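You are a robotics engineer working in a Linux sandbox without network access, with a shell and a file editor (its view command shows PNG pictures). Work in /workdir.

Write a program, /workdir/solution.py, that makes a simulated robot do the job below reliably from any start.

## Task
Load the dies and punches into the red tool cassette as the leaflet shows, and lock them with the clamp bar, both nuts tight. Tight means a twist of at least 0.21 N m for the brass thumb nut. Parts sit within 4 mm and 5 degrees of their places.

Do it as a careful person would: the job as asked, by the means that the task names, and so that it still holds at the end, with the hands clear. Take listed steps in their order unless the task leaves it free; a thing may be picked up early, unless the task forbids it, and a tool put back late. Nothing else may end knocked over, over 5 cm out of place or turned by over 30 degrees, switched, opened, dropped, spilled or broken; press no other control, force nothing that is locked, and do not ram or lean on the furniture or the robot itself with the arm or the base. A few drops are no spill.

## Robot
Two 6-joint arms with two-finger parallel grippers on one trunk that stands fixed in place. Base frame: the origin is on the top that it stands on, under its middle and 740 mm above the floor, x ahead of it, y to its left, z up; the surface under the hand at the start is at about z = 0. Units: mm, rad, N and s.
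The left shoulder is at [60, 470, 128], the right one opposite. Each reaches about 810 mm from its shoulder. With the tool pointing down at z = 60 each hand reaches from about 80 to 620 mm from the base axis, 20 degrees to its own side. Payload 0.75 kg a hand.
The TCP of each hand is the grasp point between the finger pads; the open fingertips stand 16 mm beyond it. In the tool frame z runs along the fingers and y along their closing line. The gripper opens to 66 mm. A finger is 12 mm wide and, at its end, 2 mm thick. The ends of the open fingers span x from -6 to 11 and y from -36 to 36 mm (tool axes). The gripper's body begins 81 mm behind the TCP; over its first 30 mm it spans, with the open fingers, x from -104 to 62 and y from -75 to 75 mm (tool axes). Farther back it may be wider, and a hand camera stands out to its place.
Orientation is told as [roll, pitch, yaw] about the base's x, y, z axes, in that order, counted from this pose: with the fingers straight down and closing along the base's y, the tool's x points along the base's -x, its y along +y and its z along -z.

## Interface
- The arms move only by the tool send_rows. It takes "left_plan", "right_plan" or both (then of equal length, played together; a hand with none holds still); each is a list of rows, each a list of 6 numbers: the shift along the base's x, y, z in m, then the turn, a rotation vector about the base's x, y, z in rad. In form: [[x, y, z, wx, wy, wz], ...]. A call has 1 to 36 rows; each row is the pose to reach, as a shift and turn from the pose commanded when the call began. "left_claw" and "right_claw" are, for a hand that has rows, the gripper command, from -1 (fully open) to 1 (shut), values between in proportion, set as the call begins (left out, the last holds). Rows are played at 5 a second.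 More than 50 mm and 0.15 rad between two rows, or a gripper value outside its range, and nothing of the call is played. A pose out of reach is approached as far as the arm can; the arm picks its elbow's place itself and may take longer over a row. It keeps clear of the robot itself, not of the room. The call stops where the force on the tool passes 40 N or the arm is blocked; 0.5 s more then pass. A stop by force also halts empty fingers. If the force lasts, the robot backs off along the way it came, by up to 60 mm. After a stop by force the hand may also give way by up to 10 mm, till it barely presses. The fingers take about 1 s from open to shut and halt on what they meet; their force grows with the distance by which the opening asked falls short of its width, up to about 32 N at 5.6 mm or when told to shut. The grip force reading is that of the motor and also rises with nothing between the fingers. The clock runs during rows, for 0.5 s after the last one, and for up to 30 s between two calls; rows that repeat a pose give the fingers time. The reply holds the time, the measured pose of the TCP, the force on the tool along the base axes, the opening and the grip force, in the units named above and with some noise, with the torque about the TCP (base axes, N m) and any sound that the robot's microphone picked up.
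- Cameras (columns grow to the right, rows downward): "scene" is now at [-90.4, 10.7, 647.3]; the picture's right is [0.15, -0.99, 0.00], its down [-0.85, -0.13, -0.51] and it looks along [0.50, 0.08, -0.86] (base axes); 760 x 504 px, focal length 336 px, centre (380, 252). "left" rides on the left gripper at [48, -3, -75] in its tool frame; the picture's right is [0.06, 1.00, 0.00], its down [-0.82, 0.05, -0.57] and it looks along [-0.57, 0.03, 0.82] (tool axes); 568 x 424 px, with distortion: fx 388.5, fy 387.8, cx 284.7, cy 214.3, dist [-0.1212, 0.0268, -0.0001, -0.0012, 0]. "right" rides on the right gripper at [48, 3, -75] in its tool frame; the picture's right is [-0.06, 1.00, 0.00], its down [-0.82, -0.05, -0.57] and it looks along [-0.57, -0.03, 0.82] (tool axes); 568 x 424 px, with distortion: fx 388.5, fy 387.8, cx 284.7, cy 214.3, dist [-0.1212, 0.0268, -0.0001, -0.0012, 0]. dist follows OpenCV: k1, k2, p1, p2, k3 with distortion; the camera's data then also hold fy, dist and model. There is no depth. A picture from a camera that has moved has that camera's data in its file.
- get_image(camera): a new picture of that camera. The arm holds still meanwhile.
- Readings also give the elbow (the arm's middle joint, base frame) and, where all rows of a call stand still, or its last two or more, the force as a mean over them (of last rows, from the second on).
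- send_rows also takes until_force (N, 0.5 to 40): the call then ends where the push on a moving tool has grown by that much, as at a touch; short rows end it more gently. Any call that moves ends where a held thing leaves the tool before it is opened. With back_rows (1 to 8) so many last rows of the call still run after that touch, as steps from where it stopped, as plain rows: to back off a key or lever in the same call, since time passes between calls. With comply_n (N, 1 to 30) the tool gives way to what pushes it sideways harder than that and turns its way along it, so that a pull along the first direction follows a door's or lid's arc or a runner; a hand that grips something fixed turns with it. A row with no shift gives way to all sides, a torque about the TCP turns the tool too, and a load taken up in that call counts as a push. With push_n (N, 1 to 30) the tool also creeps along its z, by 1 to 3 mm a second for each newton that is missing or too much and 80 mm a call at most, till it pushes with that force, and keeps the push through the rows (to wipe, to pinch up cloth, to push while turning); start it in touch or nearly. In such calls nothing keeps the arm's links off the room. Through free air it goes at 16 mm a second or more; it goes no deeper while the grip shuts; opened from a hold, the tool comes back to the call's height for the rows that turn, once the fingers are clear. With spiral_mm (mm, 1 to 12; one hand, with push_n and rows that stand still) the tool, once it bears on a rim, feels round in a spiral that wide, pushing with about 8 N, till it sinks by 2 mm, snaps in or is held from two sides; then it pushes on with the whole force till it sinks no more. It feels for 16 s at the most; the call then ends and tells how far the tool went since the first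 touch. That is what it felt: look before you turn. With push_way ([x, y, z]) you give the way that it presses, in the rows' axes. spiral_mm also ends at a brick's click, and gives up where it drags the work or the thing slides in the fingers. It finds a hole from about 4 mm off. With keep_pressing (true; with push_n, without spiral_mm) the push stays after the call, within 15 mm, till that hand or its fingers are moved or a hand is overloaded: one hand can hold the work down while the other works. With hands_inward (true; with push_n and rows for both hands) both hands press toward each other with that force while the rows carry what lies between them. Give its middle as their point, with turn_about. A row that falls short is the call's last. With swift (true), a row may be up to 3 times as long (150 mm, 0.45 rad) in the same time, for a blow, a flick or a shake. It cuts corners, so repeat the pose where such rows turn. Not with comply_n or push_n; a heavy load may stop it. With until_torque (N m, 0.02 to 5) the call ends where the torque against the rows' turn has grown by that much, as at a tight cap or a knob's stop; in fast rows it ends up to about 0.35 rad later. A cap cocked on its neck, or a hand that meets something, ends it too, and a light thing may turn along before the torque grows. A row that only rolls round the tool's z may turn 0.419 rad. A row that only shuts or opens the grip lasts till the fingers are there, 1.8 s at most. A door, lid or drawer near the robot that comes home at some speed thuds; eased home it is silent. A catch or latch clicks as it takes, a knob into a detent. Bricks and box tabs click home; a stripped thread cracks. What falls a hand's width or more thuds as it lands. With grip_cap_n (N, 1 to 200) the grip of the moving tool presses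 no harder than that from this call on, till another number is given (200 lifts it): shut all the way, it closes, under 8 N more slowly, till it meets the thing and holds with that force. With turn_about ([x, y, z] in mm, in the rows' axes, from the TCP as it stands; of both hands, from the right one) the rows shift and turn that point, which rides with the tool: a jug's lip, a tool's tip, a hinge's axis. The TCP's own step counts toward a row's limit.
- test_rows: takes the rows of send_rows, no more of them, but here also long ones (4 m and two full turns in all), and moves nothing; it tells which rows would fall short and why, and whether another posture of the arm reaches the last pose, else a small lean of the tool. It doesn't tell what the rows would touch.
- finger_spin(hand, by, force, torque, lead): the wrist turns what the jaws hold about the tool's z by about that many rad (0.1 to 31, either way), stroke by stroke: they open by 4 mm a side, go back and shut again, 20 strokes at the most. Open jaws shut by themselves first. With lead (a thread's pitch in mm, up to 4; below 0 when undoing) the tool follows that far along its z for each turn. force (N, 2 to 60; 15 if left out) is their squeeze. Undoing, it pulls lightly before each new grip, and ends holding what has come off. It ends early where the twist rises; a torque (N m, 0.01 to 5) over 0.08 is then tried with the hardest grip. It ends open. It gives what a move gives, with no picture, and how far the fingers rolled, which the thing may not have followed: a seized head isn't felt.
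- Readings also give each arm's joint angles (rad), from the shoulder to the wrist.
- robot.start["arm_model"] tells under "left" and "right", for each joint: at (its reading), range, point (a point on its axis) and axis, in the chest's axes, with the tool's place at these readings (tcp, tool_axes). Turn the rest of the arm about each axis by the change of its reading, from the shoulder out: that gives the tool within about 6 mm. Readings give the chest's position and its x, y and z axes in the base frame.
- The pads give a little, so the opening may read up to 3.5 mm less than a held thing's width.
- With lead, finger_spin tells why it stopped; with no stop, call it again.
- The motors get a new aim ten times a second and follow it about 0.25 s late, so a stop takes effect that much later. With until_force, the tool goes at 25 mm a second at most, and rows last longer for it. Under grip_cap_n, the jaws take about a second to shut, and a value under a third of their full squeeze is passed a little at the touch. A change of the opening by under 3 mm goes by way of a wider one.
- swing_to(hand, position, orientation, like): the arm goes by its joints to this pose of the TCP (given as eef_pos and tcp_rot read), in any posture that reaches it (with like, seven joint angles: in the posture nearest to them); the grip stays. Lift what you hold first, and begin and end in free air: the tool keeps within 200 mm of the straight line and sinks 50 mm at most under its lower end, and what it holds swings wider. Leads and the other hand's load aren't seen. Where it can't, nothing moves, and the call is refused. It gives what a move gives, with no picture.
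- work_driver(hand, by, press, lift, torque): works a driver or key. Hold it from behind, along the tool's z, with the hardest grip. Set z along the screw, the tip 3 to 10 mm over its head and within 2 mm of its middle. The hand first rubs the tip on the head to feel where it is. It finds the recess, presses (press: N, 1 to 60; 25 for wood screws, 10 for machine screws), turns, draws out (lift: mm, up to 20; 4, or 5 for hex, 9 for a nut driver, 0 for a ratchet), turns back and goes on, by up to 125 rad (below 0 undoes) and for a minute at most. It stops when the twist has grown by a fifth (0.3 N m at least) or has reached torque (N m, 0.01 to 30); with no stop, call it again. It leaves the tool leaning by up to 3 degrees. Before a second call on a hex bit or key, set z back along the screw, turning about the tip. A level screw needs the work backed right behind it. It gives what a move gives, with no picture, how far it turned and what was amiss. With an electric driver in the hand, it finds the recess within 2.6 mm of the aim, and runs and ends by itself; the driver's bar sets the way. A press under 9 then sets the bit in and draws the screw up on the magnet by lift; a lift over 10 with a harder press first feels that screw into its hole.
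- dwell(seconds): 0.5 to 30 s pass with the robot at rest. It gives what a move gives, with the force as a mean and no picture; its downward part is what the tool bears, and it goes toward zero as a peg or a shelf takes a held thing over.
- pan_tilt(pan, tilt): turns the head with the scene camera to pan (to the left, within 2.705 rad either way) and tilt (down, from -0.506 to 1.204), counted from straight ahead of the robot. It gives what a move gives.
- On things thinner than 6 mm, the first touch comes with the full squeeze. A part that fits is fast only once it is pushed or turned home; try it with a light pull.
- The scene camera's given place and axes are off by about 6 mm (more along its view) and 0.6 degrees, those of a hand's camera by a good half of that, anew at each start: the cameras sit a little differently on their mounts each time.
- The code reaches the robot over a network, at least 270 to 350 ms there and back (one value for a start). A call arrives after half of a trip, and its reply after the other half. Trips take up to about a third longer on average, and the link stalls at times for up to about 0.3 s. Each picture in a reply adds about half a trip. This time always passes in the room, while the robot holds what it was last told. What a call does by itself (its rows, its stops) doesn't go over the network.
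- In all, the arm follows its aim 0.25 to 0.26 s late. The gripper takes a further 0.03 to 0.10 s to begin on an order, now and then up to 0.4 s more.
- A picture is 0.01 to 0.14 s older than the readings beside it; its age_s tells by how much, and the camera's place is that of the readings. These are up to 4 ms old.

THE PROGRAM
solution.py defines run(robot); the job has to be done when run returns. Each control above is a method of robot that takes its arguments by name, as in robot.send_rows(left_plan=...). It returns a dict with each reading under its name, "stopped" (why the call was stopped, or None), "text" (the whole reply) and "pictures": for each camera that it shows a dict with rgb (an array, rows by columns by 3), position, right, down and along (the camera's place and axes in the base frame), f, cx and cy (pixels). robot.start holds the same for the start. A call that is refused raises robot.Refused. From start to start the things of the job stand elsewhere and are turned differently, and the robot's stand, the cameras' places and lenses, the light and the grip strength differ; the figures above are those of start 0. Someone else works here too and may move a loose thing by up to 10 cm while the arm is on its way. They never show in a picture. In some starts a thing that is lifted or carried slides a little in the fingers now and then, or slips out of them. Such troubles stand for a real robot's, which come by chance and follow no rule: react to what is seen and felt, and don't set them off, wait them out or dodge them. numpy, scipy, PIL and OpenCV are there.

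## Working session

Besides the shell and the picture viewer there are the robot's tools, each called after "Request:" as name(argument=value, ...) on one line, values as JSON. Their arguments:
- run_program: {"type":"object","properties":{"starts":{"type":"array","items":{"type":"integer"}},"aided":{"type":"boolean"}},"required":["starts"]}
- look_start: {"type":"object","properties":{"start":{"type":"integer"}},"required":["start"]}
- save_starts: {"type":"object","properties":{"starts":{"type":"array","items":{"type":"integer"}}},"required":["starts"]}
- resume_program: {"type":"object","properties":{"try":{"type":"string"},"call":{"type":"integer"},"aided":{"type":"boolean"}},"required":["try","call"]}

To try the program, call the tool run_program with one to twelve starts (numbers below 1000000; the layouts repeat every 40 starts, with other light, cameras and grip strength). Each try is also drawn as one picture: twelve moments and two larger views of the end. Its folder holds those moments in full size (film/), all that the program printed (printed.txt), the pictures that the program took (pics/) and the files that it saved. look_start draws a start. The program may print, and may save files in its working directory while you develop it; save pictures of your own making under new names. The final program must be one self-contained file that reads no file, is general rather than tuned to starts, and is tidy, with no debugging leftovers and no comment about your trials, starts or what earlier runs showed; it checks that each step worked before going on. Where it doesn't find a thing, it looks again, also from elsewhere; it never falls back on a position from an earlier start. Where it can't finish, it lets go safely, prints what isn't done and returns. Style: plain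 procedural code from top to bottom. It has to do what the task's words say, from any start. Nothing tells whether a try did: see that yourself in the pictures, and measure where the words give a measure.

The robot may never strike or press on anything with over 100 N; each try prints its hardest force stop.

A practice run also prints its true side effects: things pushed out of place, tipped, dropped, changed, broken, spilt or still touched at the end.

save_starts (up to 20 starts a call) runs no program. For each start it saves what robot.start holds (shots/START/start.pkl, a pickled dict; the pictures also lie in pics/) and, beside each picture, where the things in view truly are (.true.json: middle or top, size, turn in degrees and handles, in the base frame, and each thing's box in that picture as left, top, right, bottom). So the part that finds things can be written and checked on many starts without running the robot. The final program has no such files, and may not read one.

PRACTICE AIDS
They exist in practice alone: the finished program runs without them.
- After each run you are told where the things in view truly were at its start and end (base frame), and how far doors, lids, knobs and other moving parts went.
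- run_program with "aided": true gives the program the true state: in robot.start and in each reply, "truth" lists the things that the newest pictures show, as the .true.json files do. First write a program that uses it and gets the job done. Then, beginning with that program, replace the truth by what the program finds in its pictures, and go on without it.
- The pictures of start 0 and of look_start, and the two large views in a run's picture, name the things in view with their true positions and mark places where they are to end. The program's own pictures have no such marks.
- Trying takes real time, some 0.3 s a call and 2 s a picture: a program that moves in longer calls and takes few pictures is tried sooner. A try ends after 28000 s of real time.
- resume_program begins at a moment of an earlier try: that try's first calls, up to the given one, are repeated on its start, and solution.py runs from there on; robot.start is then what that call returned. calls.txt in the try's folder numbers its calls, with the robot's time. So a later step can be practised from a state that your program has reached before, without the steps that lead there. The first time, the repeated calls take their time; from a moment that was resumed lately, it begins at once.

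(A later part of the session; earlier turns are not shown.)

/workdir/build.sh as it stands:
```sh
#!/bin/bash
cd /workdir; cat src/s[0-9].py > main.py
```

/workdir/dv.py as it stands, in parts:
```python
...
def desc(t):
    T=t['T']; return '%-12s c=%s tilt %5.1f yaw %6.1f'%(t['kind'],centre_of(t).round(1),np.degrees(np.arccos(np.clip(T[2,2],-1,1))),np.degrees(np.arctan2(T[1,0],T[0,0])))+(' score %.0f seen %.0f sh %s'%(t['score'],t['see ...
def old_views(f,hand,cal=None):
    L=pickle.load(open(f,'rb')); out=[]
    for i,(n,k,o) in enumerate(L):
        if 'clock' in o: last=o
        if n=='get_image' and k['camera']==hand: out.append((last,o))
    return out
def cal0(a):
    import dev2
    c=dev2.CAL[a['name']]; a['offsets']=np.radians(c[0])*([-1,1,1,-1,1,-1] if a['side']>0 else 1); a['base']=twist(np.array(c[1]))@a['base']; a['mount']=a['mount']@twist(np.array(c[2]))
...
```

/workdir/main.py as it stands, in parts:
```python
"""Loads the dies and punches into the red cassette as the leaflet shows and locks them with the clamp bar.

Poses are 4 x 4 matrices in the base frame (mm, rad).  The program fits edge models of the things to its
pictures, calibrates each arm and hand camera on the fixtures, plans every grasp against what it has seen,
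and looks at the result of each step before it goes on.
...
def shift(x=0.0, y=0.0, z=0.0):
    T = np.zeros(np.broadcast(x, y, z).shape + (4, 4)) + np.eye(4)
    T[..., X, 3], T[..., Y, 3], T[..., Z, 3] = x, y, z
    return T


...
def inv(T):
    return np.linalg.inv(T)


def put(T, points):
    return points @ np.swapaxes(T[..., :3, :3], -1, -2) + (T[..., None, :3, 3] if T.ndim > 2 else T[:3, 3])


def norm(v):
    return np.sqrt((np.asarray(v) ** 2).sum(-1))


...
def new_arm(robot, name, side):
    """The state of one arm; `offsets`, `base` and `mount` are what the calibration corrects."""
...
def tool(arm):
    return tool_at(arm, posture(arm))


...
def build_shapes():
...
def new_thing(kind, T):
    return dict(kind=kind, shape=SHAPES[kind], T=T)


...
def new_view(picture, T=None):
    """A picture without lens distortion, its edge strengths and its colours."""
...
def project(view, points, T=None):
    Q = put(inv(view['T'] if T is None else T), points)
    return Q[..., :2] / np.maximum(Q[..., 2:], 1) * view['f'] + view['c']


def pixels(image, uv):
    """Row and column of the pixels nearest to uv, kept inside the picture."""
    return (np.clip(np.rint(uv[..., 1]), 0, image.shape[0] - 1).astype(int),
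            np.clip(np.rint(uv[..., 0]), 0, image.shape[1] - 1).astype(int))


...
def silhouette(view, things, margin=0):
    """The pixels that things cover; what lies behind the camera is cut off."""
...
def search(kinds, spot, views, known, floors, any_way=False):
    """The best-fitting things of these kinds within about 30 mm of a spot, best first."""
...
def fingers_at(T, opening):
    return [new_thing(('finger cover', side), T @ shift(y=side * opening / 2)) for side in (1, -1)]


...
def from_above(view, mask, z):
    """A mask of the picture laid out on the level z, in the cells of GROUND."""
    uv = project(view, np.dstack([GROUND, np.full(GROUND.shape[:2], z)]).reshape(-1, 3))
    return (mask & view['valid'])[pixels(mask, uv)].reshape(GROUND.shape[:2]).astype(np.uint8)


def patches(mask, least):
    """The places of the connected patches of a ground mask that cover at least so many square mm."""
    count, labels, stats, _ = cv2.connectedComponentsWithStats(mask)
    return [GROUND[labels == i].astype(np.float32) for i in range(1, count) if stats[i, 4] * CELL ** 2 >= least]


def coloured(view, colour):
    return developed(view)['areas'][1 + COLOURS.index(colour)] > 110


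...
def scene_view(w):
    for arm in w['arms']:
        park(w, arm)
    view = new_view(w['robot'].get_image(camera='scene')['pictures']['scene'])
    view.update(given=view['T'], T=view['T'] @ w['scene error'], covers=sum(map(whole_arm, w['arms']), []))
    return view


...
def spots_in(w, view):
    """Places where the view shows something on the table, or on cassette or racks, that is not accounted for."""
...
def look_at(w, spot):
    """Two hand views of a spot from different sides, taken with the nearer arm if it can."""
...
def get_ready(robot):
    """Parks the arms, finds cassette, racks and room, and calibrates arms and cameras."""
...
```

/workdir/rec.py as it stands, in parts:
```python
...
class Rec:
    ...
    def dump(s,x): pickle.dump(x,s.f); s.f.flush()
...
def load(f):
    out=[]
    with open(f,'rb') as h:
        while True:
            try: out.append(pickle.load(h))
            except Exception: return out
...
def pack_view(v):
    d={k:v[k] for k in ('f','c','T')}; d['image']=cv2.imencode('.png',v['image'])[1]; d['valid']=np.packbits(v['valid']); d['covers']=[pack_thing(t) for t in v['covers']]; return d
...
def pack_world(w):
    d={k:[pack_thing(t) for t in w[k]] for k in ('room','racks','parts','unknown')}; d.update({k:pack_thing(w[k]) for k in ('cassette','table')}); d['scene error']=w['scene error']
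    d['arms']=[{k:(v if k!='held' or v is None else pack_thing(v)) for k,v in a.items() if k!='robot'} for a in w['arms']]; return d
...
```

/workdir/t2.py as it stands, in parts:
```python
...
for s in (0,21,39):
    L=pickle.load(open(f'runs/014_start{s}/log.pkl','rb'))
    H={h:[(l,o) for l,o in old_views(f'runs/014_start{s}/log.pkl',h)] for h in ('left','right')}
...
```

```bash
cd /workdir; cat > src/s6.py <<'E'
STOCK = ['clamp bar', 'ear punch', 'ear punch', 'orange punch', 'blue punch', 'green die', 'red die', 'blue die',
         'yellow die', 'nut', 'nut']


def missing(w):
    left = list(STOCK)
    for part in w['parts']:
        if part['kind'] in left:
            left.remove(part['kind'])
    return left


def recognise(w, kinds, spot, views):
    known = w['parts'] + [w['cassette']] + w['racks']
    found = search(kinds, spot, views, known, [0])
    return found[0]


def look_over(w):
    scene = scene_view(w)
    tried = []
    yellow = patches(from_above(scene, coloured(scene, 'yellow') & ~silhouette(scene, w['room'], 2), 5), 3000)
    for patch in sorted(yellow, key=len)[-1:]:
        spot = np.r_[patch.mean(0), 24]
        w['parts'].append(recognise(w, ['clamp bar'], spot, look_at(w, spot) + [scene]))
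    while len(w['parts']) < 11 and len(tried) < 16:
        spots = [spot for spot, _ in spots_in(w, scene) if all(norm(spot - other) > 25 for other in tried) and spot[X] < 600]
        if not spots:
            break
        here = tool(w['at work'])[:3, 3]
        spot = min(spots, key=lambda spot: norm(spot - here) + 1000 * (spot[Y] * w['at work']['side'] < 0))
        tried.append(spot)
        w['parts'].append(recognise(w, sorted(set(STOCK[1:])), spot, look_at(w, spot) + [scene]))


E
./build.sh; cat > solution.py <<'E'
import sys; sys.path.insert(0,'/workdir')
import main,rec,pickle,time,traceback,resource
from main import *
from dv import desc
def run(robot):
    R=rec.Rec(robot); f=open('cases.pk','wb'); keep=main.recognise
    def recognise(w,kinds,spot,views):
        pickle.dump(dict(w=rec.pack_world(w),kinds=kinds,spot=spot,views=[rec.pack_view(v) for v in views],truth=R.truth,call=R.n),f); f.flush()
        t0=time.process_time(); t=keep(w,kinds,spot,views); print(R.n,'%.0fs'%R.clock,spot,len(views),desc(t),'cpu %.1f'%(time.process_time()-t0)); return t
    main.recognise=recognise
    build_shapes(); w=get_ready(R); print('ready',R.clock,time.process_time())
    look_over(w); print('cpu',time.process_time(),resource.getrusage(0).ru_maxrss/1e3)
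E
cat > t3.py <<'E'
from dv import *
import rec
build_shapes()
s=0
L=pickle.load(open(f'runs/014_start{s}/log.pkl','rb'))
H={h:[(l,o) for l,o in old_views(f'runs/014_start{s}/log.pkl',h)] for h in ('left','right')}
VV=[]
for h,side in (('left',1),('right',-1)):
  for last,o in H[h]:
    class R: start=last
    a=new_arm(R,h,side); cal0(a); V=new_view(o['pictures'][h],tool(a)@a['mount']); V['covers']=fingers_at(tool(a),66); VV.append(V)
known=[new_thing('cassette',shift(290.2,29.8)),new_thing('rack',shift(300.2,329.8)),new_thing('rack',shift(300.2,-270.2))]
for t in L[4][2]['truth'][:11]:
    p=np.array(t['centre']); vs=[v for v in VV if (np.abs(project(v,p)-[310,230])<[110,200]).all() and put(inv(v['T']),p)[2]>0 and not silhouette(v,v['covers'])[pixels(v['valid'],project(v,p))]]
    vs=sorted(vs,key=lambda v:norm(v['T'][:3,3]-p))[:2]
    if not vs: continue
    t0=time.time(); F=search(['clamp bar'] if 'bar' in t['name'] else sorted(set(STOCK[1:])),p+[8,-8,0],vs,known,[0]); print(t['name'],p,t['yaw'],t['tilt'],[int(norm(v['T'][:3,3]-p)) for v in vs],'%.1fs'%(time.time()-t0))
    for f in F[:2]: print('    ',desc(f))
E
python3 t3.py
```

```text
green-banded die [211. 476.  17.] 12.0 98 [322, 383] 2.2s
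     green die    c=[210.6 476.   16.5] tilt  97.8 yaw -167.8 score 314 seen 432 sh [0.75 1.   0.8 ]
     green die    c=[210.6 476.   16.5] tilt  97.8 yaw -167.7 score 314 seen 432 sh [0.75 1.   0.8 ]
red-banded die [323. 212.  10.] -63.0 90 [366, 378] 1.6s
     red die      c=[323.3 212.2   9.6] tilt  90.1 yaw -121.0 score 161 seen 242 sh [0.68 1.   0.04]
     yellow die   c=[323.4 210.7  14.7] tilt  90.0 yaw -106.9 score 127 seen 274 sh [0.48 1.   0.  ]
blue-banded die [345. 485.  17.] -14.0 98 [270, 339] 1.5s
     blue die     c=[344.1 484.6  17. ] tilt  97.8 yaw  165.9 score 421 seen 539 sh [0.75 0.97 0.98]
     green die    c=[339.3 485.8  17. ] tilt  97.8 yaw  165.9 score 269 seen 468 sh [0.67 0.99 0.  ]
yellow-banded die [145. 205.  30.] 171.0 0 [342] 0.8s
     yellow die   c=[144.8 205.6  29.5] tilt   0.1 yaw   -9.0 score 126 seen 206 sh [0.68 0.9  0.79]
     yellow die   c=[144.8 205.6  29.5] tilt   0.1 yaw  171.0 score 125 seen 206 sh [0.67 0.88 0.82]
ear punch [ 469. -227.   40.] -63.0 0 [368, 373] 2.1s
     ear punch    c=[ 469.1 -227.3   39.8] tilt   0.2 yaw  -63.2 score 229 seen 427 sh [0.57 0.98 0.  ]
     ear punch    c=[ 463.9 -216.9   39.9] tilt   0.1 yaw  116.6 score 180 seen 418 sh [0.46 0.97 0.  ]
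orange-banded punch [ 452. -343.   40.] -121.0 0 [301, 314] 2.2s
     orange punch c=[ 451.2 -343.2   39.8] tilt   0.1 yaw   58.5 score 286 seen 402 sh [0.69 0.99 0.83]
     orange punch c=[ 451.2 -343.2   39.8] tilt   0.1 yaw   58.5 score 286 seen 402 sh [0.69 0.99 0.83]
blue-banded punch [ 127. -145.   40.] 12.0 0 [316, 368] 2.0s
     blue punch   c=[ 126.6 -145.2   39.9] tilt   0.1 yaw   11.7 score 172 seen 342 sh [0.6  0.97 0.89]
     ear punch    c=[ 126.  -145.5   40.1] tilt   0.1 yaw    9.9 score 90 seen 483 sh [0.35 0.78 0.  ]
ear punch [ 423. -149.   40.] -160.0 0 [305, 328] 1.5s
     ear punch    c=[ 423.1 -148.3   40. ] tilt   0.1 yaw -160.5 score 304 seen 462 sh [0.68 1.   0.  ]
     ear punch    c=[ 434.  -144.4   40. ] tilt   0.1 yaw   19.7 score 269 seen 463 sh [0.6  0.99 0.  ]
clamp bar [409.  67.  47.] -80.0 0 [230, 264] 0.7s
     clamp bar    c=[409.4  66.9  45.9] tilt   0.2 yaw  100.0 score 292 seen 381 sh [0.76 0.   0.89]
     clamp bar    c=[409.6  67.6  45.6] tilt   0.2 yaw   99.9 score 276 seen 382 sh [0.73 0.   0.89]
brass thumb nut [452. 264.   9.] 44.0 0 [349, 406] 1.8s
     nut          c=[452.2 264.5   7.9] tilt   0.0 yaw   -3.6 score 67 seen 123 sh [0.7  0.   0.67]
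     nut          c=[456.3 262.8   9. ] tilt 179.9 yaw   -2.5 score 32 seen 153 sh [0.41 0.   0.64]
brass thumb nut [ 333. -139.    9.] -40.0 0 [275, 336] 2.2s
     nut          c=[ 332.5 -138.2    7.7] tilt   0.1 yaw    0.6 score 75 seen 126 sh [0.77 0.   0.59]
     red die      c=[ 337.5 -124.3    9.9] tilt  90.0 yaw -138.8 score 24 seen 185 sh [0.17 0.88 0.03]
```

Request:
run_program(starts=[0,5,7,26,42,43,44,46,48,49,50,51], aided=true)

```text
start 0: the program ran to its end; ended at 398 s after 102 calls; force stops 0; side effects: none; picture: runs/024_start0/film.png
truly, at the start (base frame, mm): green-banded die middle [211.0, 476.0, 17.0], turned 12.0 degrees; red-banded die middle [323.0, 212.0, 10.0], turned -63.0 degrees; blue-banded die middle [345.0, 485.0, 17.0], turned -14.0 degrees; yellow-banded die middle [145.0, 205.0, 30.0], turned 171.0 degrees; ear punch middle [469.0, -227.0, 40.0], turned -63.0 degrees; orange-banded punch middle [452.0, -343.0, 40.0], turned -121.0 degrees; blue-banded punch middle [127.0, -145.0, 40.0], turned 12.0 degrees; ear punch middle [423.0, -149.0, 40.0], turned -160.0 degrees; clamp bar middle [409.0, 67.0, 47.0], turned -80.0 degrees; brass thumb nut middle [452.0, 264.0, 9.0], turned 44.0 degrees; brass thumb nut middle [333.0, -139.0, 9.0], turned -40.0 degrees; leaflet middle [598.0, 96.0, 133.0], turned -93.0 degrees; ring binder middle [620.0, 560.0, 159.0], turned -88.0 degrees
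truly, at the end (base frame, mm): green-banded die middle [211.0, 476.0, 17.0], turned 12.0 degrees; red-banded die middle [323.0, 212.0, 10.0], turned -63.0 degrees; blue-banded die middle [345.0, 485.0, 17.0], turned -14.0 degrees; yellow-banded die middle [145.0, 205.0, 30.0], turned 171.0 degrees; ear punch middle [469.0, -227.0, 40.0], turned -63.0 degrees; orange-banded punch middle [452.0, -343.0, 40.0], turned -121.0 degrees; blue-banded punch middle [127.0, -145.0, 40.0], turned 12.0 degrees; ear punch middle [423.0, -149.0, 40.0], turned -160.0 degrees; clamp bar middle [409.0, 67.0, 47.0], turned -80.0 degrees; brass thumb nut middle [452.0, 264.0, 9.0], turned 44.0 degrees; brass thumb nut middle [333.0, -139.0, 9.0], turned -40.0 degrees; pen pot middle [690.0, -470.0, 49.0], turned -90.0 degrees; ring binder middle [620.0, 560.0, 159.0], turned -88.0 degrees
tion view right [ 1.07  0.27  1.39 -0.    1.48  0.02] 0.76
   calibration view right [1.02 0.33 1.47 0.5  0.79 2.33] 0.81
   calibration view right [ 1.42  0.44  1.29 -0.63  1.02 -2.02] 0.75
   calibration view right [ 1.4   0.61  0.98 -0.33  1.67  1.91] 0.7
   calibration view right [0.25 0.27 1.64 0.48 1.76 0.74] 0.77
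   calibration view right [ 0.54 -0.05  1.87 -0.    1.31 -2.08] 0.73
   calibration view right [ 1.28 -0.22  2.23 -0.74  0.72 -1.92] 0.67
   calibration view right [ 0.23 -0.63  2.55  0.69  0.84  1.95] 0.77
   calibration [0.0006, -0.0022, -0.0029, -0.0042, -0.0328, 0.058, -0.7212, -0.5701, -0.0046, -0.0004, 0.002, 0.0002, -6.5713, -1.83, -3.7709, 0.0003, 0.0017, -0.0007, -0.0012, -0.0041, -0.0028, 0.0027, -0.0281, 0.0166, -0.8727, -0.8044, -0.8807, -0.0003, 0.0028, -0.0005, 0.078, -3.1352, 3.9965, 0.0085, -0.0006, 0.0009, -4.7986, -8.7527, -7.4709, -0.0053, 0.004, -0.0051, 4.7242, 2.2349, 0.0064, -3.6981, -5.4742, 0.0031, -7.1643, 3.247, 0.0027]
ready 175.4 15.617969071
54 197s [416.65  65.51  24.  ] 3 clamp bar    c=[415.8  66.1  46.2] tilt   0.2 yaw   99.9 score 453 seen 670 sh [0.72 0.   0.88] cpu 1.4
58 211s [321. 201.  24.] 3 red die      c=[329.5 210.5   9.8] tilt  90.0 yaw -176.1 score 237 seen 326 sh [0.71 1.   0.87] cpu 4.9
62 228s [450. 258.  24.] 3 nut          c=[458.6 263.1   8.8] tilt   0.0 yaw    0.5 score 88 seen 159 sh [0.72 0.   0.65] cpu 4.3
68 260s [156. 207.  24.] 3 yellow die   c=[150.9 203.7  29.8] tilt   0.1 yaw  170.5 score 300 seen 485 sh [0.71 0.97 0.74] cpu 4.8
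73 281s [216. 471.  24.] 3 green die    c=[217.2 474.4  16.7] tilt  98.1 yaw -167.7 score 393 seen 586 sh [0.75 0.99 0.63] cpu 4.3
78 298s [345. 468.  24.] 3 blue die     c=[351.5 483.2  16.8] tilt  98.6 yaw  165.9 score 462 seen 705 sh [0.73 0.97 0.93] cpu 4.6
83 322s [ 333. -138.   24.] 3 nut          c=[ 339.1 -139.8    8.8] tilt   0.1 yaw    5.7 score 93 seen 159 sh [0.76 0.   0.63] cpu 4.4
88 342s [ 138. -150.   24.] 3 blue punch   c=[ 132.8 -145.5   40. ] tilt   0.2 yaw   11.3 score 244 seen 419 sh [0.65 0.97 0.86] cpu 3.4
92 358s [ 447. -150.   24.] 3 ear punch    c=[ 429.  -149.8   40.6] tilt   0.2 yaw -160.4 score 307 seen 552 sh [0.61 0.99 0.  ] cpu 4.3
97 377s [ 477. -225.   24.] 3 ear punch    c=[ 474.7 -228.2   40.5] tilt   0.4 yaw  -63.4 score 308 seen 512 sh [0.67 0.99 0.  ] cpu 4.9
102 398s [ 462. -345.   24.] 3 orange punch c=[ 458.2 -343.5   40.3] tilt   0.1 yaw   58.6 score 299 seen 492 sh [0.67 0.98 0.68] cpu 4.2
cpu 68.35711402 284.5

start 5: the program ran to its end; ended at 367 s after 100 calls; force stops 0; side effects: none; picture: runs/024_start5/film.png
truly, at the start (base frame, mm): green-banded die middle [406.0, 199.0, 30.0], turned -177.0 degrees; red-banded die middle [188.0, 59.0, 30.0], turned -80.0 degrees; blue-banded die middle [110.0, -44.0, 30.0], turned 179.0 degrees; yellow-banded die middle [180.0, 167.0, 30.0], turned 103.0 degrees; ear punch middle [444.0, -456.0, 14.0], turned 67.0 degrees; orange-banded punch middle [328.0, -529.0, 14.0], turned 37.0 degrees; blue-banded punch middle [309.0, -241.0, 26.0], turned 88.0 degrees; ear punch middle [194.0, -102.0, 40.0], turned -159.0 degrees; clamp bar middle [425.0, 24.0, 47.0], turned 76.0 degrees; brass thumb nut middle [427.0, 255.0, 9.0], turned -74.0 degrees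; brass thumb nut middle [222.0, -536.0, 9.0], turned 50.0 degrees; ring binder middle [620.0, 460.0, 159.0], turned -88.0 degrees
truly, at the end (base frame, mm): green-banded die middle [406.0, 199.0, 30.0], turned -177.0 degrees; red-banded die middle [188.0, 59.0, 30.0], turned -80.0 degrees; blue-banded die middle [110.0, -44.0, 30.0], turned 179.0 degrees; yellow-banded die middle [180.0, 167.0, 30.0], turned 103.0 degrees; ear punch middle [444.0, -456.0, 14.0], turned 67.0 degrees; orange-banded punch middle [328.0, -529.0, 14.0], turned 37.0 degrees; blue-banded punch middle [309.0, -241.0, 26.0], turned 88.0 degrees; ear punch middle [194.0, -102.0, 40.0], turned -159.0 degrees; clamp bar middle [425.0, 24.0, 47.0], turned 76.0 degrees; brass thumb nut middle [427.0, 255.0, 9.0], turned -74.0 degrees; brass thumb nut middle [222.0, -536.0, 9.0], turned 50.0 degrees; leaflet middle [633.0, 0.0, 133.0], turned -90.0 degrees; ring binder middle [620.0, 460.0, 159.0], turned -88.0 degrees
ion view right [ 0.94 -0.02  1.77 -0.    1.39 -0.1 ] 0.73
   calibration view right [ 0.25 -0.18  2.02 -0.    1.3  -2.37] 0.71
   calibration view right [0.01 0.22 1.71 0.35 1.83 0.52] 0.77
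   calibration view right [-0.41 -0.6   2.53  0.75  1.23  1.42] 0.75
   calibration view right [ 0.54 -0.58  2.52  0.55  0.64  2.29] 0.71
   calibration view right [ 1.13 -0.56  2.5  -0.62  0.69 -2.16] 0.68
   calibration view right [ 0.79  0.7   0.81  0.34  1.71 -1.79] 0.7
   calibration view right [ 1.21  0.66  0.75 -0.    1.73  1.73] 0.8
   calibration [0.003, -0.001, 0.0076, -0.0111, -0.018, -0.0454, -1.2788, 0.8091, 0.2319, 0.0003, -0.006, 0.0014, -2.1233, 1.5638, -0.3139, -0.006, -0.0032, 0.0006, -0.0051, -0.0035, 0.0018, 0.0368, -0.0122, 0.0051, 0.6553, -2.3981, -0.2629, 0.0025, 0.0021, -0.0023, -1.6733, -1.786, 4.1813, -0.0022, -0.0044, 0.0029, -4.0309, -0.976, 7.7911, -0.0068, 0.0, 0.0029, -4.4398, 4.8987, -0.0017, -3.7801, 0.8059, -0.0073, -5.678, 8.9351, -0.0004]
ready 152.4 15.574907167
51 170s [426.69  23.95  24.  ] 3 clamp bar    c=[426.   24.3  46.2] tilt   0.2 yaw   76.7 score 505 seen 698 sh [0.75 0.   0.89] cpu 1.4
56 186s [ 195. -102.   24.] 3 ear punch    c=[ 196.1 -101.7   39.9] tilt   0.0 yaw -158.5 score 342 seen 539 sh [0.69 0.99 0.  ] cpu 4.4
61 207s [ 312. -240.   24.] 3 ear punch    c=[ 311.9 -242.2   13.1] tilt 101.7 yaw -179.3 score 76 seen 451 sh [0.16 0.97 0.  ] cpu 4.2
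67 236s [111. -45.  24.] 3 blue die     c=[111.7 -44.3  29.4] tilt   0.1 yaw   -1.1 score 339 seen 644 sh [0.66 0.93 0.84] cpu 4.1
72 256s [ 219. -525.   24.] 3 nut          c=[ 224.3 -535.9    8.4] tilt   0.0 yaw   -0.9 score 90 seen 164 sh [0.71 0.   0.66] cpu 4.9
77 274s [ 327. -522.   24.] 3 orange punch c=[ 331.2 -528.4   13.7] tilt 101.9 yaw   37.2 score 386 seen 578 sh [0.7  0.98 0.84] cpu 3.2
81 289s [ 435. -450.   24.] 3 ear punch    c=[ 446.4 -455.    13.5] tilt 101.9 yaw   66.8 score 372 seen 621 sh [0.67 0.99 0.  ] cpu 4.4
86 312s [189.  57.  24.] 3 red die      c=[189.   59.   29.8] tilt   0.2 yaw  100.2 score 210 seen 402 sh [0.61 0.98 0.9 ] cpu 4.8
90 327s [183. 171.  24.] 3 yellow die   c=[180.7 167.6  29.4] tilt   0.1 yaw  103.1 score 236 seen 485 sh [0.61 0.92 0.77] cpu 4.8
95 348s [414. 201.  24.] 3 green die    c=[406.2 199.5  30. ] tilt   0.3 yaw    3.0 score 281 seen 531 sh [0.64 0.97 0.48] cpu 5.1
100 366s [417. 252.  24.] 3 nut          c=[427.5 255.5   8.9] tilt   0.1 yaw   -3.6 score 80 seen 162 sh [0.66 0.   0.65] cpu 3.9
cpu 67.346710191 280.012

start 7: the program ran to its end; ended at 420 s after 106 calls; force stops 0; side effects: none; picture: runs/024_start7/film.png
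truly, at the start (base frame, mm): green-banded die middle [149.0, 105.0, 30.0], turned 74.0 degrees; red-banded die middle [223.0, 487.0, 30.0], turned -134.0 degrees; blue-banded die middle [443.0, 328.0, 30.0], turned -76.0 degrees; yellow-banded die middle [429.0, 259.0, 30.0], turned 8.0 degrees; ear punch middle [260.0, -154.0, 24.0], turned -85.0 degrees; orange-banded punch middle [221.0, -427.0, 14.0], turned 143.0 degrees; blue-banded punch middle [428.0, -261.0, 40.0], turned 167.0 degrees; ear punch middle [116.0, 35.0, 40.0], turned -178.0 degrees; clamp bar middle [413.0, 40.0, 47.0], turned -88.0 degrees; brass thumb nut middle [196.0, -164.0, 9.0], turned -34.0 degrees; brass thumb nut middle [460.0, -147.0, 9.0], turned 96.0 degrees; leaflet middle [595.0, 78.0, 133.0], turned -88.0 degrees
truly, at the end (base frame, mm): green-banded die middle [149.0, 105.0, 30.0], turned 74.0 degrees; red-banded die middle [223.0, 487.0, 30.0], turned -134.0 degrees; blue-banded die middle [443.0, 328.0, 30.0], turned -76.0 degrees; yellow-banded die middle [429.0, 259.0, 30.0], turned 8.0 degrees; ear punch middle [260.0, -154.0, 24.0], turned -85.0 degrees; orange-banded punch middle [221.0, -427.0, 14.0], turned 143.0 degrees; blue-banded punch middle [428.0, -261.0, 40.0], turned 167.0 degrees; ear punch middle [116.0, 35.0, 40.0], turned -178.0 degrees; clamp bar middle [413.0, 40.0, 47.0], turned -88.0 degrees; brass thumb nut middle [196.0, -164.0, 9.0], turned -34.0 degrees; brass thumb nut middle [460.0, -147.0, 9.0], turned 96.0 degrees; ring binder middle [620.0, 560.0, 159.0], turned -88.0 degrees
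ew right [ 1.07  0.3   1.34 -0.    1.5   0.03] 0.65
   calibration view right [1.02 0.36 1.42 0.49 0.8  2.35] 0.76
   calibration view right [0.27 0.29 1.6  0.48 1.76 0.76] 0.76
   calibration view right [ 0.55 -0.01  1.84 -0.    1.32 -2.07] 0.71
   calibration view right [ 1.27 -0.18  2.2  -0.73  0.71 -1.93] 0.67
   calibration view right [ 0.27 -0.6   2.53  0.68  0.8   1.98] 0.77
   calibration view right [ 1.4   0.65  0.9  -0.33  1.7   1.9 ] 0.61
   calibration view right [ 1.    0.71  0.73  0.19  1.4  -2.14] 0.62
   calibration [-0.0128, 0.0013, -0.004, 0.0689, -0.0272, -0.0564, -5.2332, -1.2177, -0.128, 0.0037, 0.0007, -0.0057, 0.5451, -0.8622, 7.8636, 0.0039, -0.0009, -0.0008, -0.0036, 0.002, -0.0102, 0.0121, 0.0318, -0.0191, 4.5943, 2.5537, -0.4722, -0.0013, 0.0025, -0.0016, -1.5801, -4.0523, -1.0432, 0.0017, 0.0034, -0.0032, 1.5164, -3.3287, 0.9379, -0.0066, 0.0078, -0.0006, -1.611, -7.3831, -0.0006, 1.8181, 8.8139, -0.0017, -1.6242, -7.6975, -0.0024]
ready 180.6 15.101626362
55 204s [414.31  41.62  24.  ] 3 clamp bar    c=[415.   42.7  46.1] tilt   0.3 yaw   92.4 score 515 seen 750 sh [0.71 0.   0.88] cpu 1.5
60 221s [ 264. -141.   24.] 3 ear punch    c=[ 262.3 -150.9   14.7] tilt 102.0 yaw  -81.7 score 172 seen 651 sh [0.31 0.99 0.  ] cpu 4.9
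64 238s [ 450. -141.   24.] 3 nut          c=[ 460.7 -144.     8.5] tilt   0.1 yaw    5.4 score 85 seen 163 sh [0.69 0.   0.64] cpu 4.2
69 259s [ 426. -258.   24.] 3 blue punch   c=[ 429.1 -257.8   40.2] tilt   0.1 yaw  166.8 score 220 seen 418 sh [0.58 0.97 0.96] cpu 4.5
74 279s [ 222. -414.   24.] 3 orange punch c=[ 221.8 -424.    13.9] tilt 101.9 yaw  -37.0 score 336 seen 565 sh [0.64 0.99 0.6 ] cpu 4.4
79 305s [ 192. -159.   24.] 3 nut          c=[ 197.  -160.5    8.8] tilt   0.2 yaw   -5.7 score 87 seen 167 sh [0.67 0.   0.68] cpu 4.3
85 331s [126.  36.  24.] 3 ear punch    c=[117.9  37.1  40.4] tilt   0.2 yaw -177.8 score 379 seen 628 sh [0.69 0.99 0.  ] cpu 4.9
90 351s [153. 111.  24.] 3 green die    c=[150.2 107.3  30. ] tilt   0.2 yaw   74.1 score 365 seen 618 sh [0.69 0.96 0.77] cpu 4.8
96 377s [432. 264.  24.] 3 yellow die   c=[430.1 262.   29.7] tilt   0.3 yaw    8.0 score 252 seen 472 sh [0.63 0.99 0.6 ] cpu 4.7
101 398s [429. 321.  24.] 3 blue die     c=[443.7 330.2  29.5] tilt   0.0 yaw  104.1 score 398 seen 690 sh [0.68 0.96 0.82] cpu 4.2
106 419s [228. 495.  24.] 3 red die      c=[223.8 490.   29.4] tilt   0.1 yaw   45.8 score 225 seen 401 sh [0.68 0.97 0.72] cpu 3.4
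cpu 68.28330619 277.552

start 26: the program crashed; ended at 301 s after 82 calls; force stops 0; side effects: none; picture: runs/024_start26/film.png
truly, at the start (base frame, mm): green-banded die middle [243.0, 509.0, 30.0], turned 146.0 degrees; red-banded die middle [129.0, 90.0, 30.0], turned 143.0 degrees; blue-banded die middle [126.0, 213.0, 30.0], turned -150.0 degrees; yellow-banded die middle [415.0, 250.0, 30.0], turned -117.0 degrees; ear punch middle [45.0, -203.0, 40.0], turned -79.0 degrees; orange-banded punch middle [96.0, -126.0, 40.0], turned -164.0 degrees; blue-banded punch middle [317.0, -138.0, 24.0], turned 170.0 degrees; ear punch middle [344.0, -404.0, 40.0], turned 14.0 degrees; clamp bar middle [437.0, -11.0, 47.0], turned -81.0 degrees; brass thumb nut middle [114.0, -55.0, 9.0], turned 30.0 degrees; brass thumb nut middle [112.0, -195.0, 9.0], turned -149.0 degrees; leaflet middle [624.0, 77.0, 133.0], turned -87.0 degrees
truly, at the end (base frame, mm): green-banded die middle [243.0, 509.0, 30.0], turned 146.0 degrees; red-banded die middle [129.0, 90.0, 30.0], turned 143.0 degrees; blue-banded die middle [126.0, 213.0, 30.0], turned -150.0 degrees; yellow-banded die middle [415.0, 250.0, 30.0], turned -117.0 degrees; ear punch middle [45.0, -203.0, 40.0], turned -79.0 degrees; orange-banded punch middle [96.0, -126.0, 40.0], turned -164.0 degrees; blue-banded punch middle [317.0, -138.0, 24.0], turned 170.0 degrees; ear punch middle [344.0, -404.0, 40.0], turned 14.0 degrees; clamp bar middle [437.0, -11.0, 47.0], turned -81.0 degrees; brass thumb nut middle [114.0, -55.0, 9.0], turned 30.0 degrees; brass thumb nut middle [112.0, -195.0, 9.0], turned -149.0 degrees; pen pot middle [690.0, -470.0, 49.0], turned -90.0 degrees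; ring binder middle [620.0, 560.0, 159.0], turned -88.0 degrees
 -0.0012, 0.0012, 0.0603, -0.0038, -0.0181, -1.8328, -1.7864, -0.4221, 0.0034, -0.0004, -0.0064, 3.8024, -0.9426, 2.7063, 0.0005, 0.0011, -0.0006, 0.0121, -0.0023, 0.0042, -0.0558, 0.0021, 0.0216, -0.8304, 2.7361, -0.1156, -0.0033, -0.0008, 0.0054, -1.8762, -2.9633, 3.5951, -0.0039, 0.0023, -0.0013, 4.4565, -6.8093, 0.8385, 0.0014, -0.0069, 0.0039, 8.7602, 0.8821, -0.0037, 7.9486, -0.2343, -0.0018, 10.2621, 3.3671, -0.0005]
ready 192.1 15.827587964
56 211s [435.59 -13.42  24.  ] 3 clamp bar    c=[435.2 -11.4  46.3] tilt   0.1 yaw   99.4 score 557 seen 736 sh [0.78 0.   0.88] cpu 1.6
60 221s [ 309. -144.   24.] 3 ear punch    c=[ 314.7 -138.2   13.5] tilt 101.8 yaw  169.0 score 105 seen 486 sh [0.22 0.96 0.  ] cpu 5.0
65 241s [ 102. -123.   24.] 3 orange punch c=[  94.3 -125.5   40.1] tilt   0.1 yaw   15.6 score 311 seen 510 sh [0.68 0.97 0.62] cpu 4.1
69 254s [ 108. -192.   24.] 3 nut          c=[ 109.5 -195.     8.4] tilt   0.1 yaw    3.2 score 96 seen 169 sh [0.72 0.   0.67] cpu 4.7
73 267s [  42. -198.   24.] 3 ear punch    c=[  42.8 -202.9   39.7] tilt   0.2 yaw  -79.3 score 358 seen 616 sh [0.66 0.98 0.  ] cpu 4.2
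78 286s [108. -54.  24.] 3 nut          c=[112.  -54.8   8.6] tilt   0.1 yaw    1.5 score 97 seen 170 sh [0.73 0.   0.67] cpu 4.2
82 300s [ 342. -408.   24.] 3 ear punch    c=[ 341.7 -403.5   40.3] tilt   0.2 yaw   14.3 score 355 seen 579 sh [0.66 0.99 0.  ] cpu 4.0
Traceback (most recent call last):
  File "solution.py", line 12, in run
    look_over(w); print('cpu',time.process_time(),resource.getrusage(0).ru_maxrss/1e3)
    ~~~~~~~~~^^^
  File "/workdir/main.py", line 1138, in look_over
    w['parts'].append(recognise(w, sorted(set(STOCK[1:])), spot, look_at(w, spot) + [scene]))
                                                                 ~~~~~~~^^^^^^^^^
  File "/workdir/main.py", line 1096, in look_at
    take_over(w, arm)
    ~~~~~~~~~^^^^^^^^
  File "/workdir/main.py", line 871, in take_over
    park(w, other_arm(w, arm))
    ~~~~^^^^^^^^^^^^^^^^^^^^^^
  File "/workdir/main.py", line 866, in park
    travel(w, arm, home_of(arm))
    ~~~~~~^^^^^^^^^^^^^^^^^^^^^^
  File "/workdir/main.py", line 849, in travel
    raise Setback('the %s arm finds no clear way' % arm['name'])
main.Setback: the right arm finds no clear way

start 42: the program ran to its end; ended at 396 s after 100 calls; force stops 0; side effects: none; picture: runs/024_start42/film.png
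truly, at the start (base frame, mm): green-banded die middle [113.0, 132.0, 30.0], turned 152.0 degrees; red-banded die middle [76.0, 305.0, 30.0], turned 10.0 degrees; blue-banded die middle [490.0, 332.0, 30.0], turned 103.0 degrees; yellow-banded die middle [477.0, 412.0, 30.0], turned 131.0 degrees; ear punch middle [289.0, -139.0, 40.0], turned 123.0 degrees; orange-banded punch middle [442.0, -372.0, 40.0], turned 120.0 degrees; blue-banded punch middle [514.0, -281.0, 40.0], turned 175.0 degrees; ear punch middle [148.0, -302.0, 14.0], turned 166.0 degrees; clamp bar middle [428.0, 32.0, 47.0], turned 105.0 degrees; brass thumb nut middle [109.0, 231.0, 9.0], turned 148.0 degrees; brass thumb nut middle [398.0, -176.0, 9.0], turned -46.0 degrees; leaflet middle [613.0, -24.0, 133.0], turned -88.0 degrees
truly, at the end (base frame, mm): green-banded die middle [113.0, 132.0, 30.0], turned 152.0 degrees; red-banded die middle [76.0, 305.0, 30.0], turned 10.0 degrees; blue-banded die middle [490.0, 332.0, 30.0], turned 103.0 degrees; yellow-banded die middle [477.0, 412.0, 30.0], turned 131.0 degrees; ear punch middle [289.0, -139.0, 40.0], turned 123.0 degrees; orange-banded punch middle [442.0, -372.0, 40.0], turned 120.0 degrees; blue-banded punch middle [514.0, -281.0, 40.0], turned 175.0 degrees; ear punch middle [148.0, -302.0, 14.0], turned 166.0 degrees; clamp bar middle [428.0, 32.0, 47.0], turned 105.0 degrees; brass thumb nut middle [109.0, 231.0, 9.0], turned 148.0 degrees; brass thumb nut middle [398.0, -176.0, 9.0], turned -46.0 degrees; ring binder middle [620.0, 560.0, 159.0], turned -88.0 degrees
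ew right [ 1.07  0.26  1.41 -0.    1.48  0.03] 0.69
   calibration view right [1.02 0.32 1.48 0.5  0.78 2.33] 0.81
   calibration view right [ 1.42  0.44  1.3  -0.63  1.02 -2.01] 0.72
   calibration view right [ 1.41  0.6   1.   -0.33  1.67  1.92] 0.57
   calibration view right [0.25 0.25 1.65 0.47 1.75 0.73] 0.77
   calibration view right [ 0.54 -0.06  1.89 -0.    1.31 -2.08] 0.8
   calibration view right [ 1.29 -0.22  2.24 -0.74  0.72 -1.91] 0.73
   calibration view right [ 0.22 -0.65  2.55  0.68  0.84  1.95] 0.63
   calibration [0.0113, -0.0049, -0.0117, -0.0704, -0.0091, -0.0406, 5.6283, 2.8419, -0.6415, -0.0058, 0.008, 0.005, -4.2415, -0.3093, -0.1913, 0.0047, 0.0005, -0.0022, 0.0088, -0.0016, -0.003, -0.0546, -0.0522, 0.0777, -4.9998, -0.505, 0.2953, -0.0038, 0.0027, 0.0039, 1.1769, 3.0315, 3.7532, -0.0005, 0.0038, -0.0003, 2.6391, -0.6838, -5.5101, -0.0014, 0.0137, -0.0081, -0.8697, -12.3581, 0.0095, -3.2788, -12.9298, 0.0048, -2.3031, 16.6706, 0.0048]
ready 202.0 16.132352257
57 222s [436.32  28.15  24.  ] 3 clamp bar    c=[436.2  28.   46. ] tilt   0.2 yaw  104.6 score 523 seen 696 sh [0.79 0.   0.84] cpu 1.4
61 234s [ 303. -147.   24.] 3 ear punch    c=[ 296.3 -141.6   39.9] tilt   0.2 yaw  122.6 score 328 seen 578 sh [0.66 1.   0.  ] cpu 4.7
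65 248s [ 399. -174.   24.] 3 nut          c=[ 404.7 -179.     8.5] tilt   0.0 yaw   -1.8 score 85 seen 158 sh [0.74 0.   0.55] cpu 4.3
69 264s [ 519. -282.   24.] 3 blue punch   c=[ 520.8 -284.5   40. ] tilt   0.1 yaw  174.9 score 230 seen 393 sh [0.67 0.95 0.9 ] cpu 4.7
73 278s [ 453. -381.   24.] 3 orange punch c=[ 449.  -376.4   39.9] tilt   0.1 yaw  119.4 score 255 seen 492 sh [0.64 0.99 0.28] cpu 4.6
78 302s [ 159. -306.   24.] 3 ear punch    c=[ 154.9 -303.8   13.3] tilt 101.9 yaw  165.7 score 432 seen 617 sh [0.71 0.98 0.  ] cpu 4.4
83 328s [126. 132.  24.] 3 green die    c=[121.3 130.1  29.5] tilt   0.1 yaw  152.2 score 300 seen 489 sh [0.68 0.99 0.94] cpu 4.7
87 344s [114. 225.  24.] 3 nut          c=[118.1 229.5   8.7] tilt   0.0 yaw   -3.3 score 81 seen 161 sh [0.68 0.   0.62] cpu 4.7
91 356s [ 90. 309.  24.] 3 red die      c=[ 84.9 303.8  29.3] tilt   0.1 yaw   10.2 score 200 seen 384 sh [0.64 0.95 0.69] cpu 4.7
95 374s [483. 318.  24.] 3 blue die     c=[499.5 328.   29.9] tilt   0.2 yaw  102.3 score 343 seen 675 sh [0.64 0.93 0.89] cpu 3.0
100 395s [489. 408.  24.] 3 yellow die   c=[487.  409.3  29.8] tilt   0.2 yaw  130.7 score 260 seen 471 sh [0.65 0.97 0.73] cpu 4.2
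cpu 67.468725071 279.864

start 43: the program ran to its end; ended at 359 s after 98 calls; force stops 0; side effects: none; picture: runs/024_start43/film.png
truly, at the start (base frame, mm): green-banded die middle [508.0, 247.0, 30.0], turned -86.0 degrees; red-banded die middle [324.0, 417.0, 30.0], turned -44.0 degrees; blue-banded die middle [97.0, 302.0, 30.0], turned -55.0 degrees; yellow-banded die middle [27.0, 129.0, 30.0], turned -162.0 degrees; ear punch middle [332.0, -200.0, 40.0], turned 102.0 degrees; orange-banded punch middle [125.0, -236.0, 40.0], turned 73.0 degrees; blue-banded punch middle [455.0, -284.0, 14.0], turned -113.0 degrees; ear punch middle [239.0, -480.0, 40.0], turned -82.0 degrees; clamp bar middle [435.0, 27.0, 47.0], turned -85.0 degrees; brass thumb nut middle [169.0, -99.0, 9.0], turned -61.0 degrees; brass thumb nut middle [411.0, -371.0, 9.0], turned -73.0 degrees; leaflet middle [626.0, -108.0, 133.0], turned -100.0 degrees
truly, at the end (base frame, mm): green-banded die middle [508.0, 247.0, 30.0], turned -86.0 degrees; red-banded die middle [324.0, 417.0, 30.0], turned -44.0 degrees; blue-banded die middle [97.0, 302.0, 30.0], turned -55.0 degrees; yellow-banded die middle [27.0, 129.0, 30.0], turned -162.0 degrees; ear punch middle [332.0, -200.0, 40.0], turned 102.0 degrees; orange-banded punch middle [125.0, -236.0, 40.0], turned 73.0 degrees; blue-banded punch middle [455.0, -284.0, 14.0], turned -113.0 degrees; ear punch middle [239.0, -480.0, 40.0], turned -82.0 degrees; clamp bar middle [435.0, 27.0, 47.0], turned -85.0 degrees; brass thumb nut middle [169.0, -99.0, 9.0], turned -61.0 degrees; brass thumb nut middle [411.0, -371.0, 9.0], turned -73.0 degrees; ring binder middle [620.0, 510.0, 159.0], turned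 -88.0 degrees; leaflet middle [626.0, -108.0, 133.0], turned -100.0 degrees
w right [ 1.02  0.12  1.6   0.    1.42 -0.03] 0.76
   calibration view right [0.13 0.23 1.69 0.42 1.79 0.63] 0.77
   calibration view right [ 0.4  -0.12  1.96  0.    1.31 -2.21] 0.76
   calibration view right [ 0.69 -0.13  2.07  0.72  0.85  1.86] 0.78
   calibration view right [ 1.22 -0.38  2.38 -0.7   0.7  -2.  ] 0.76
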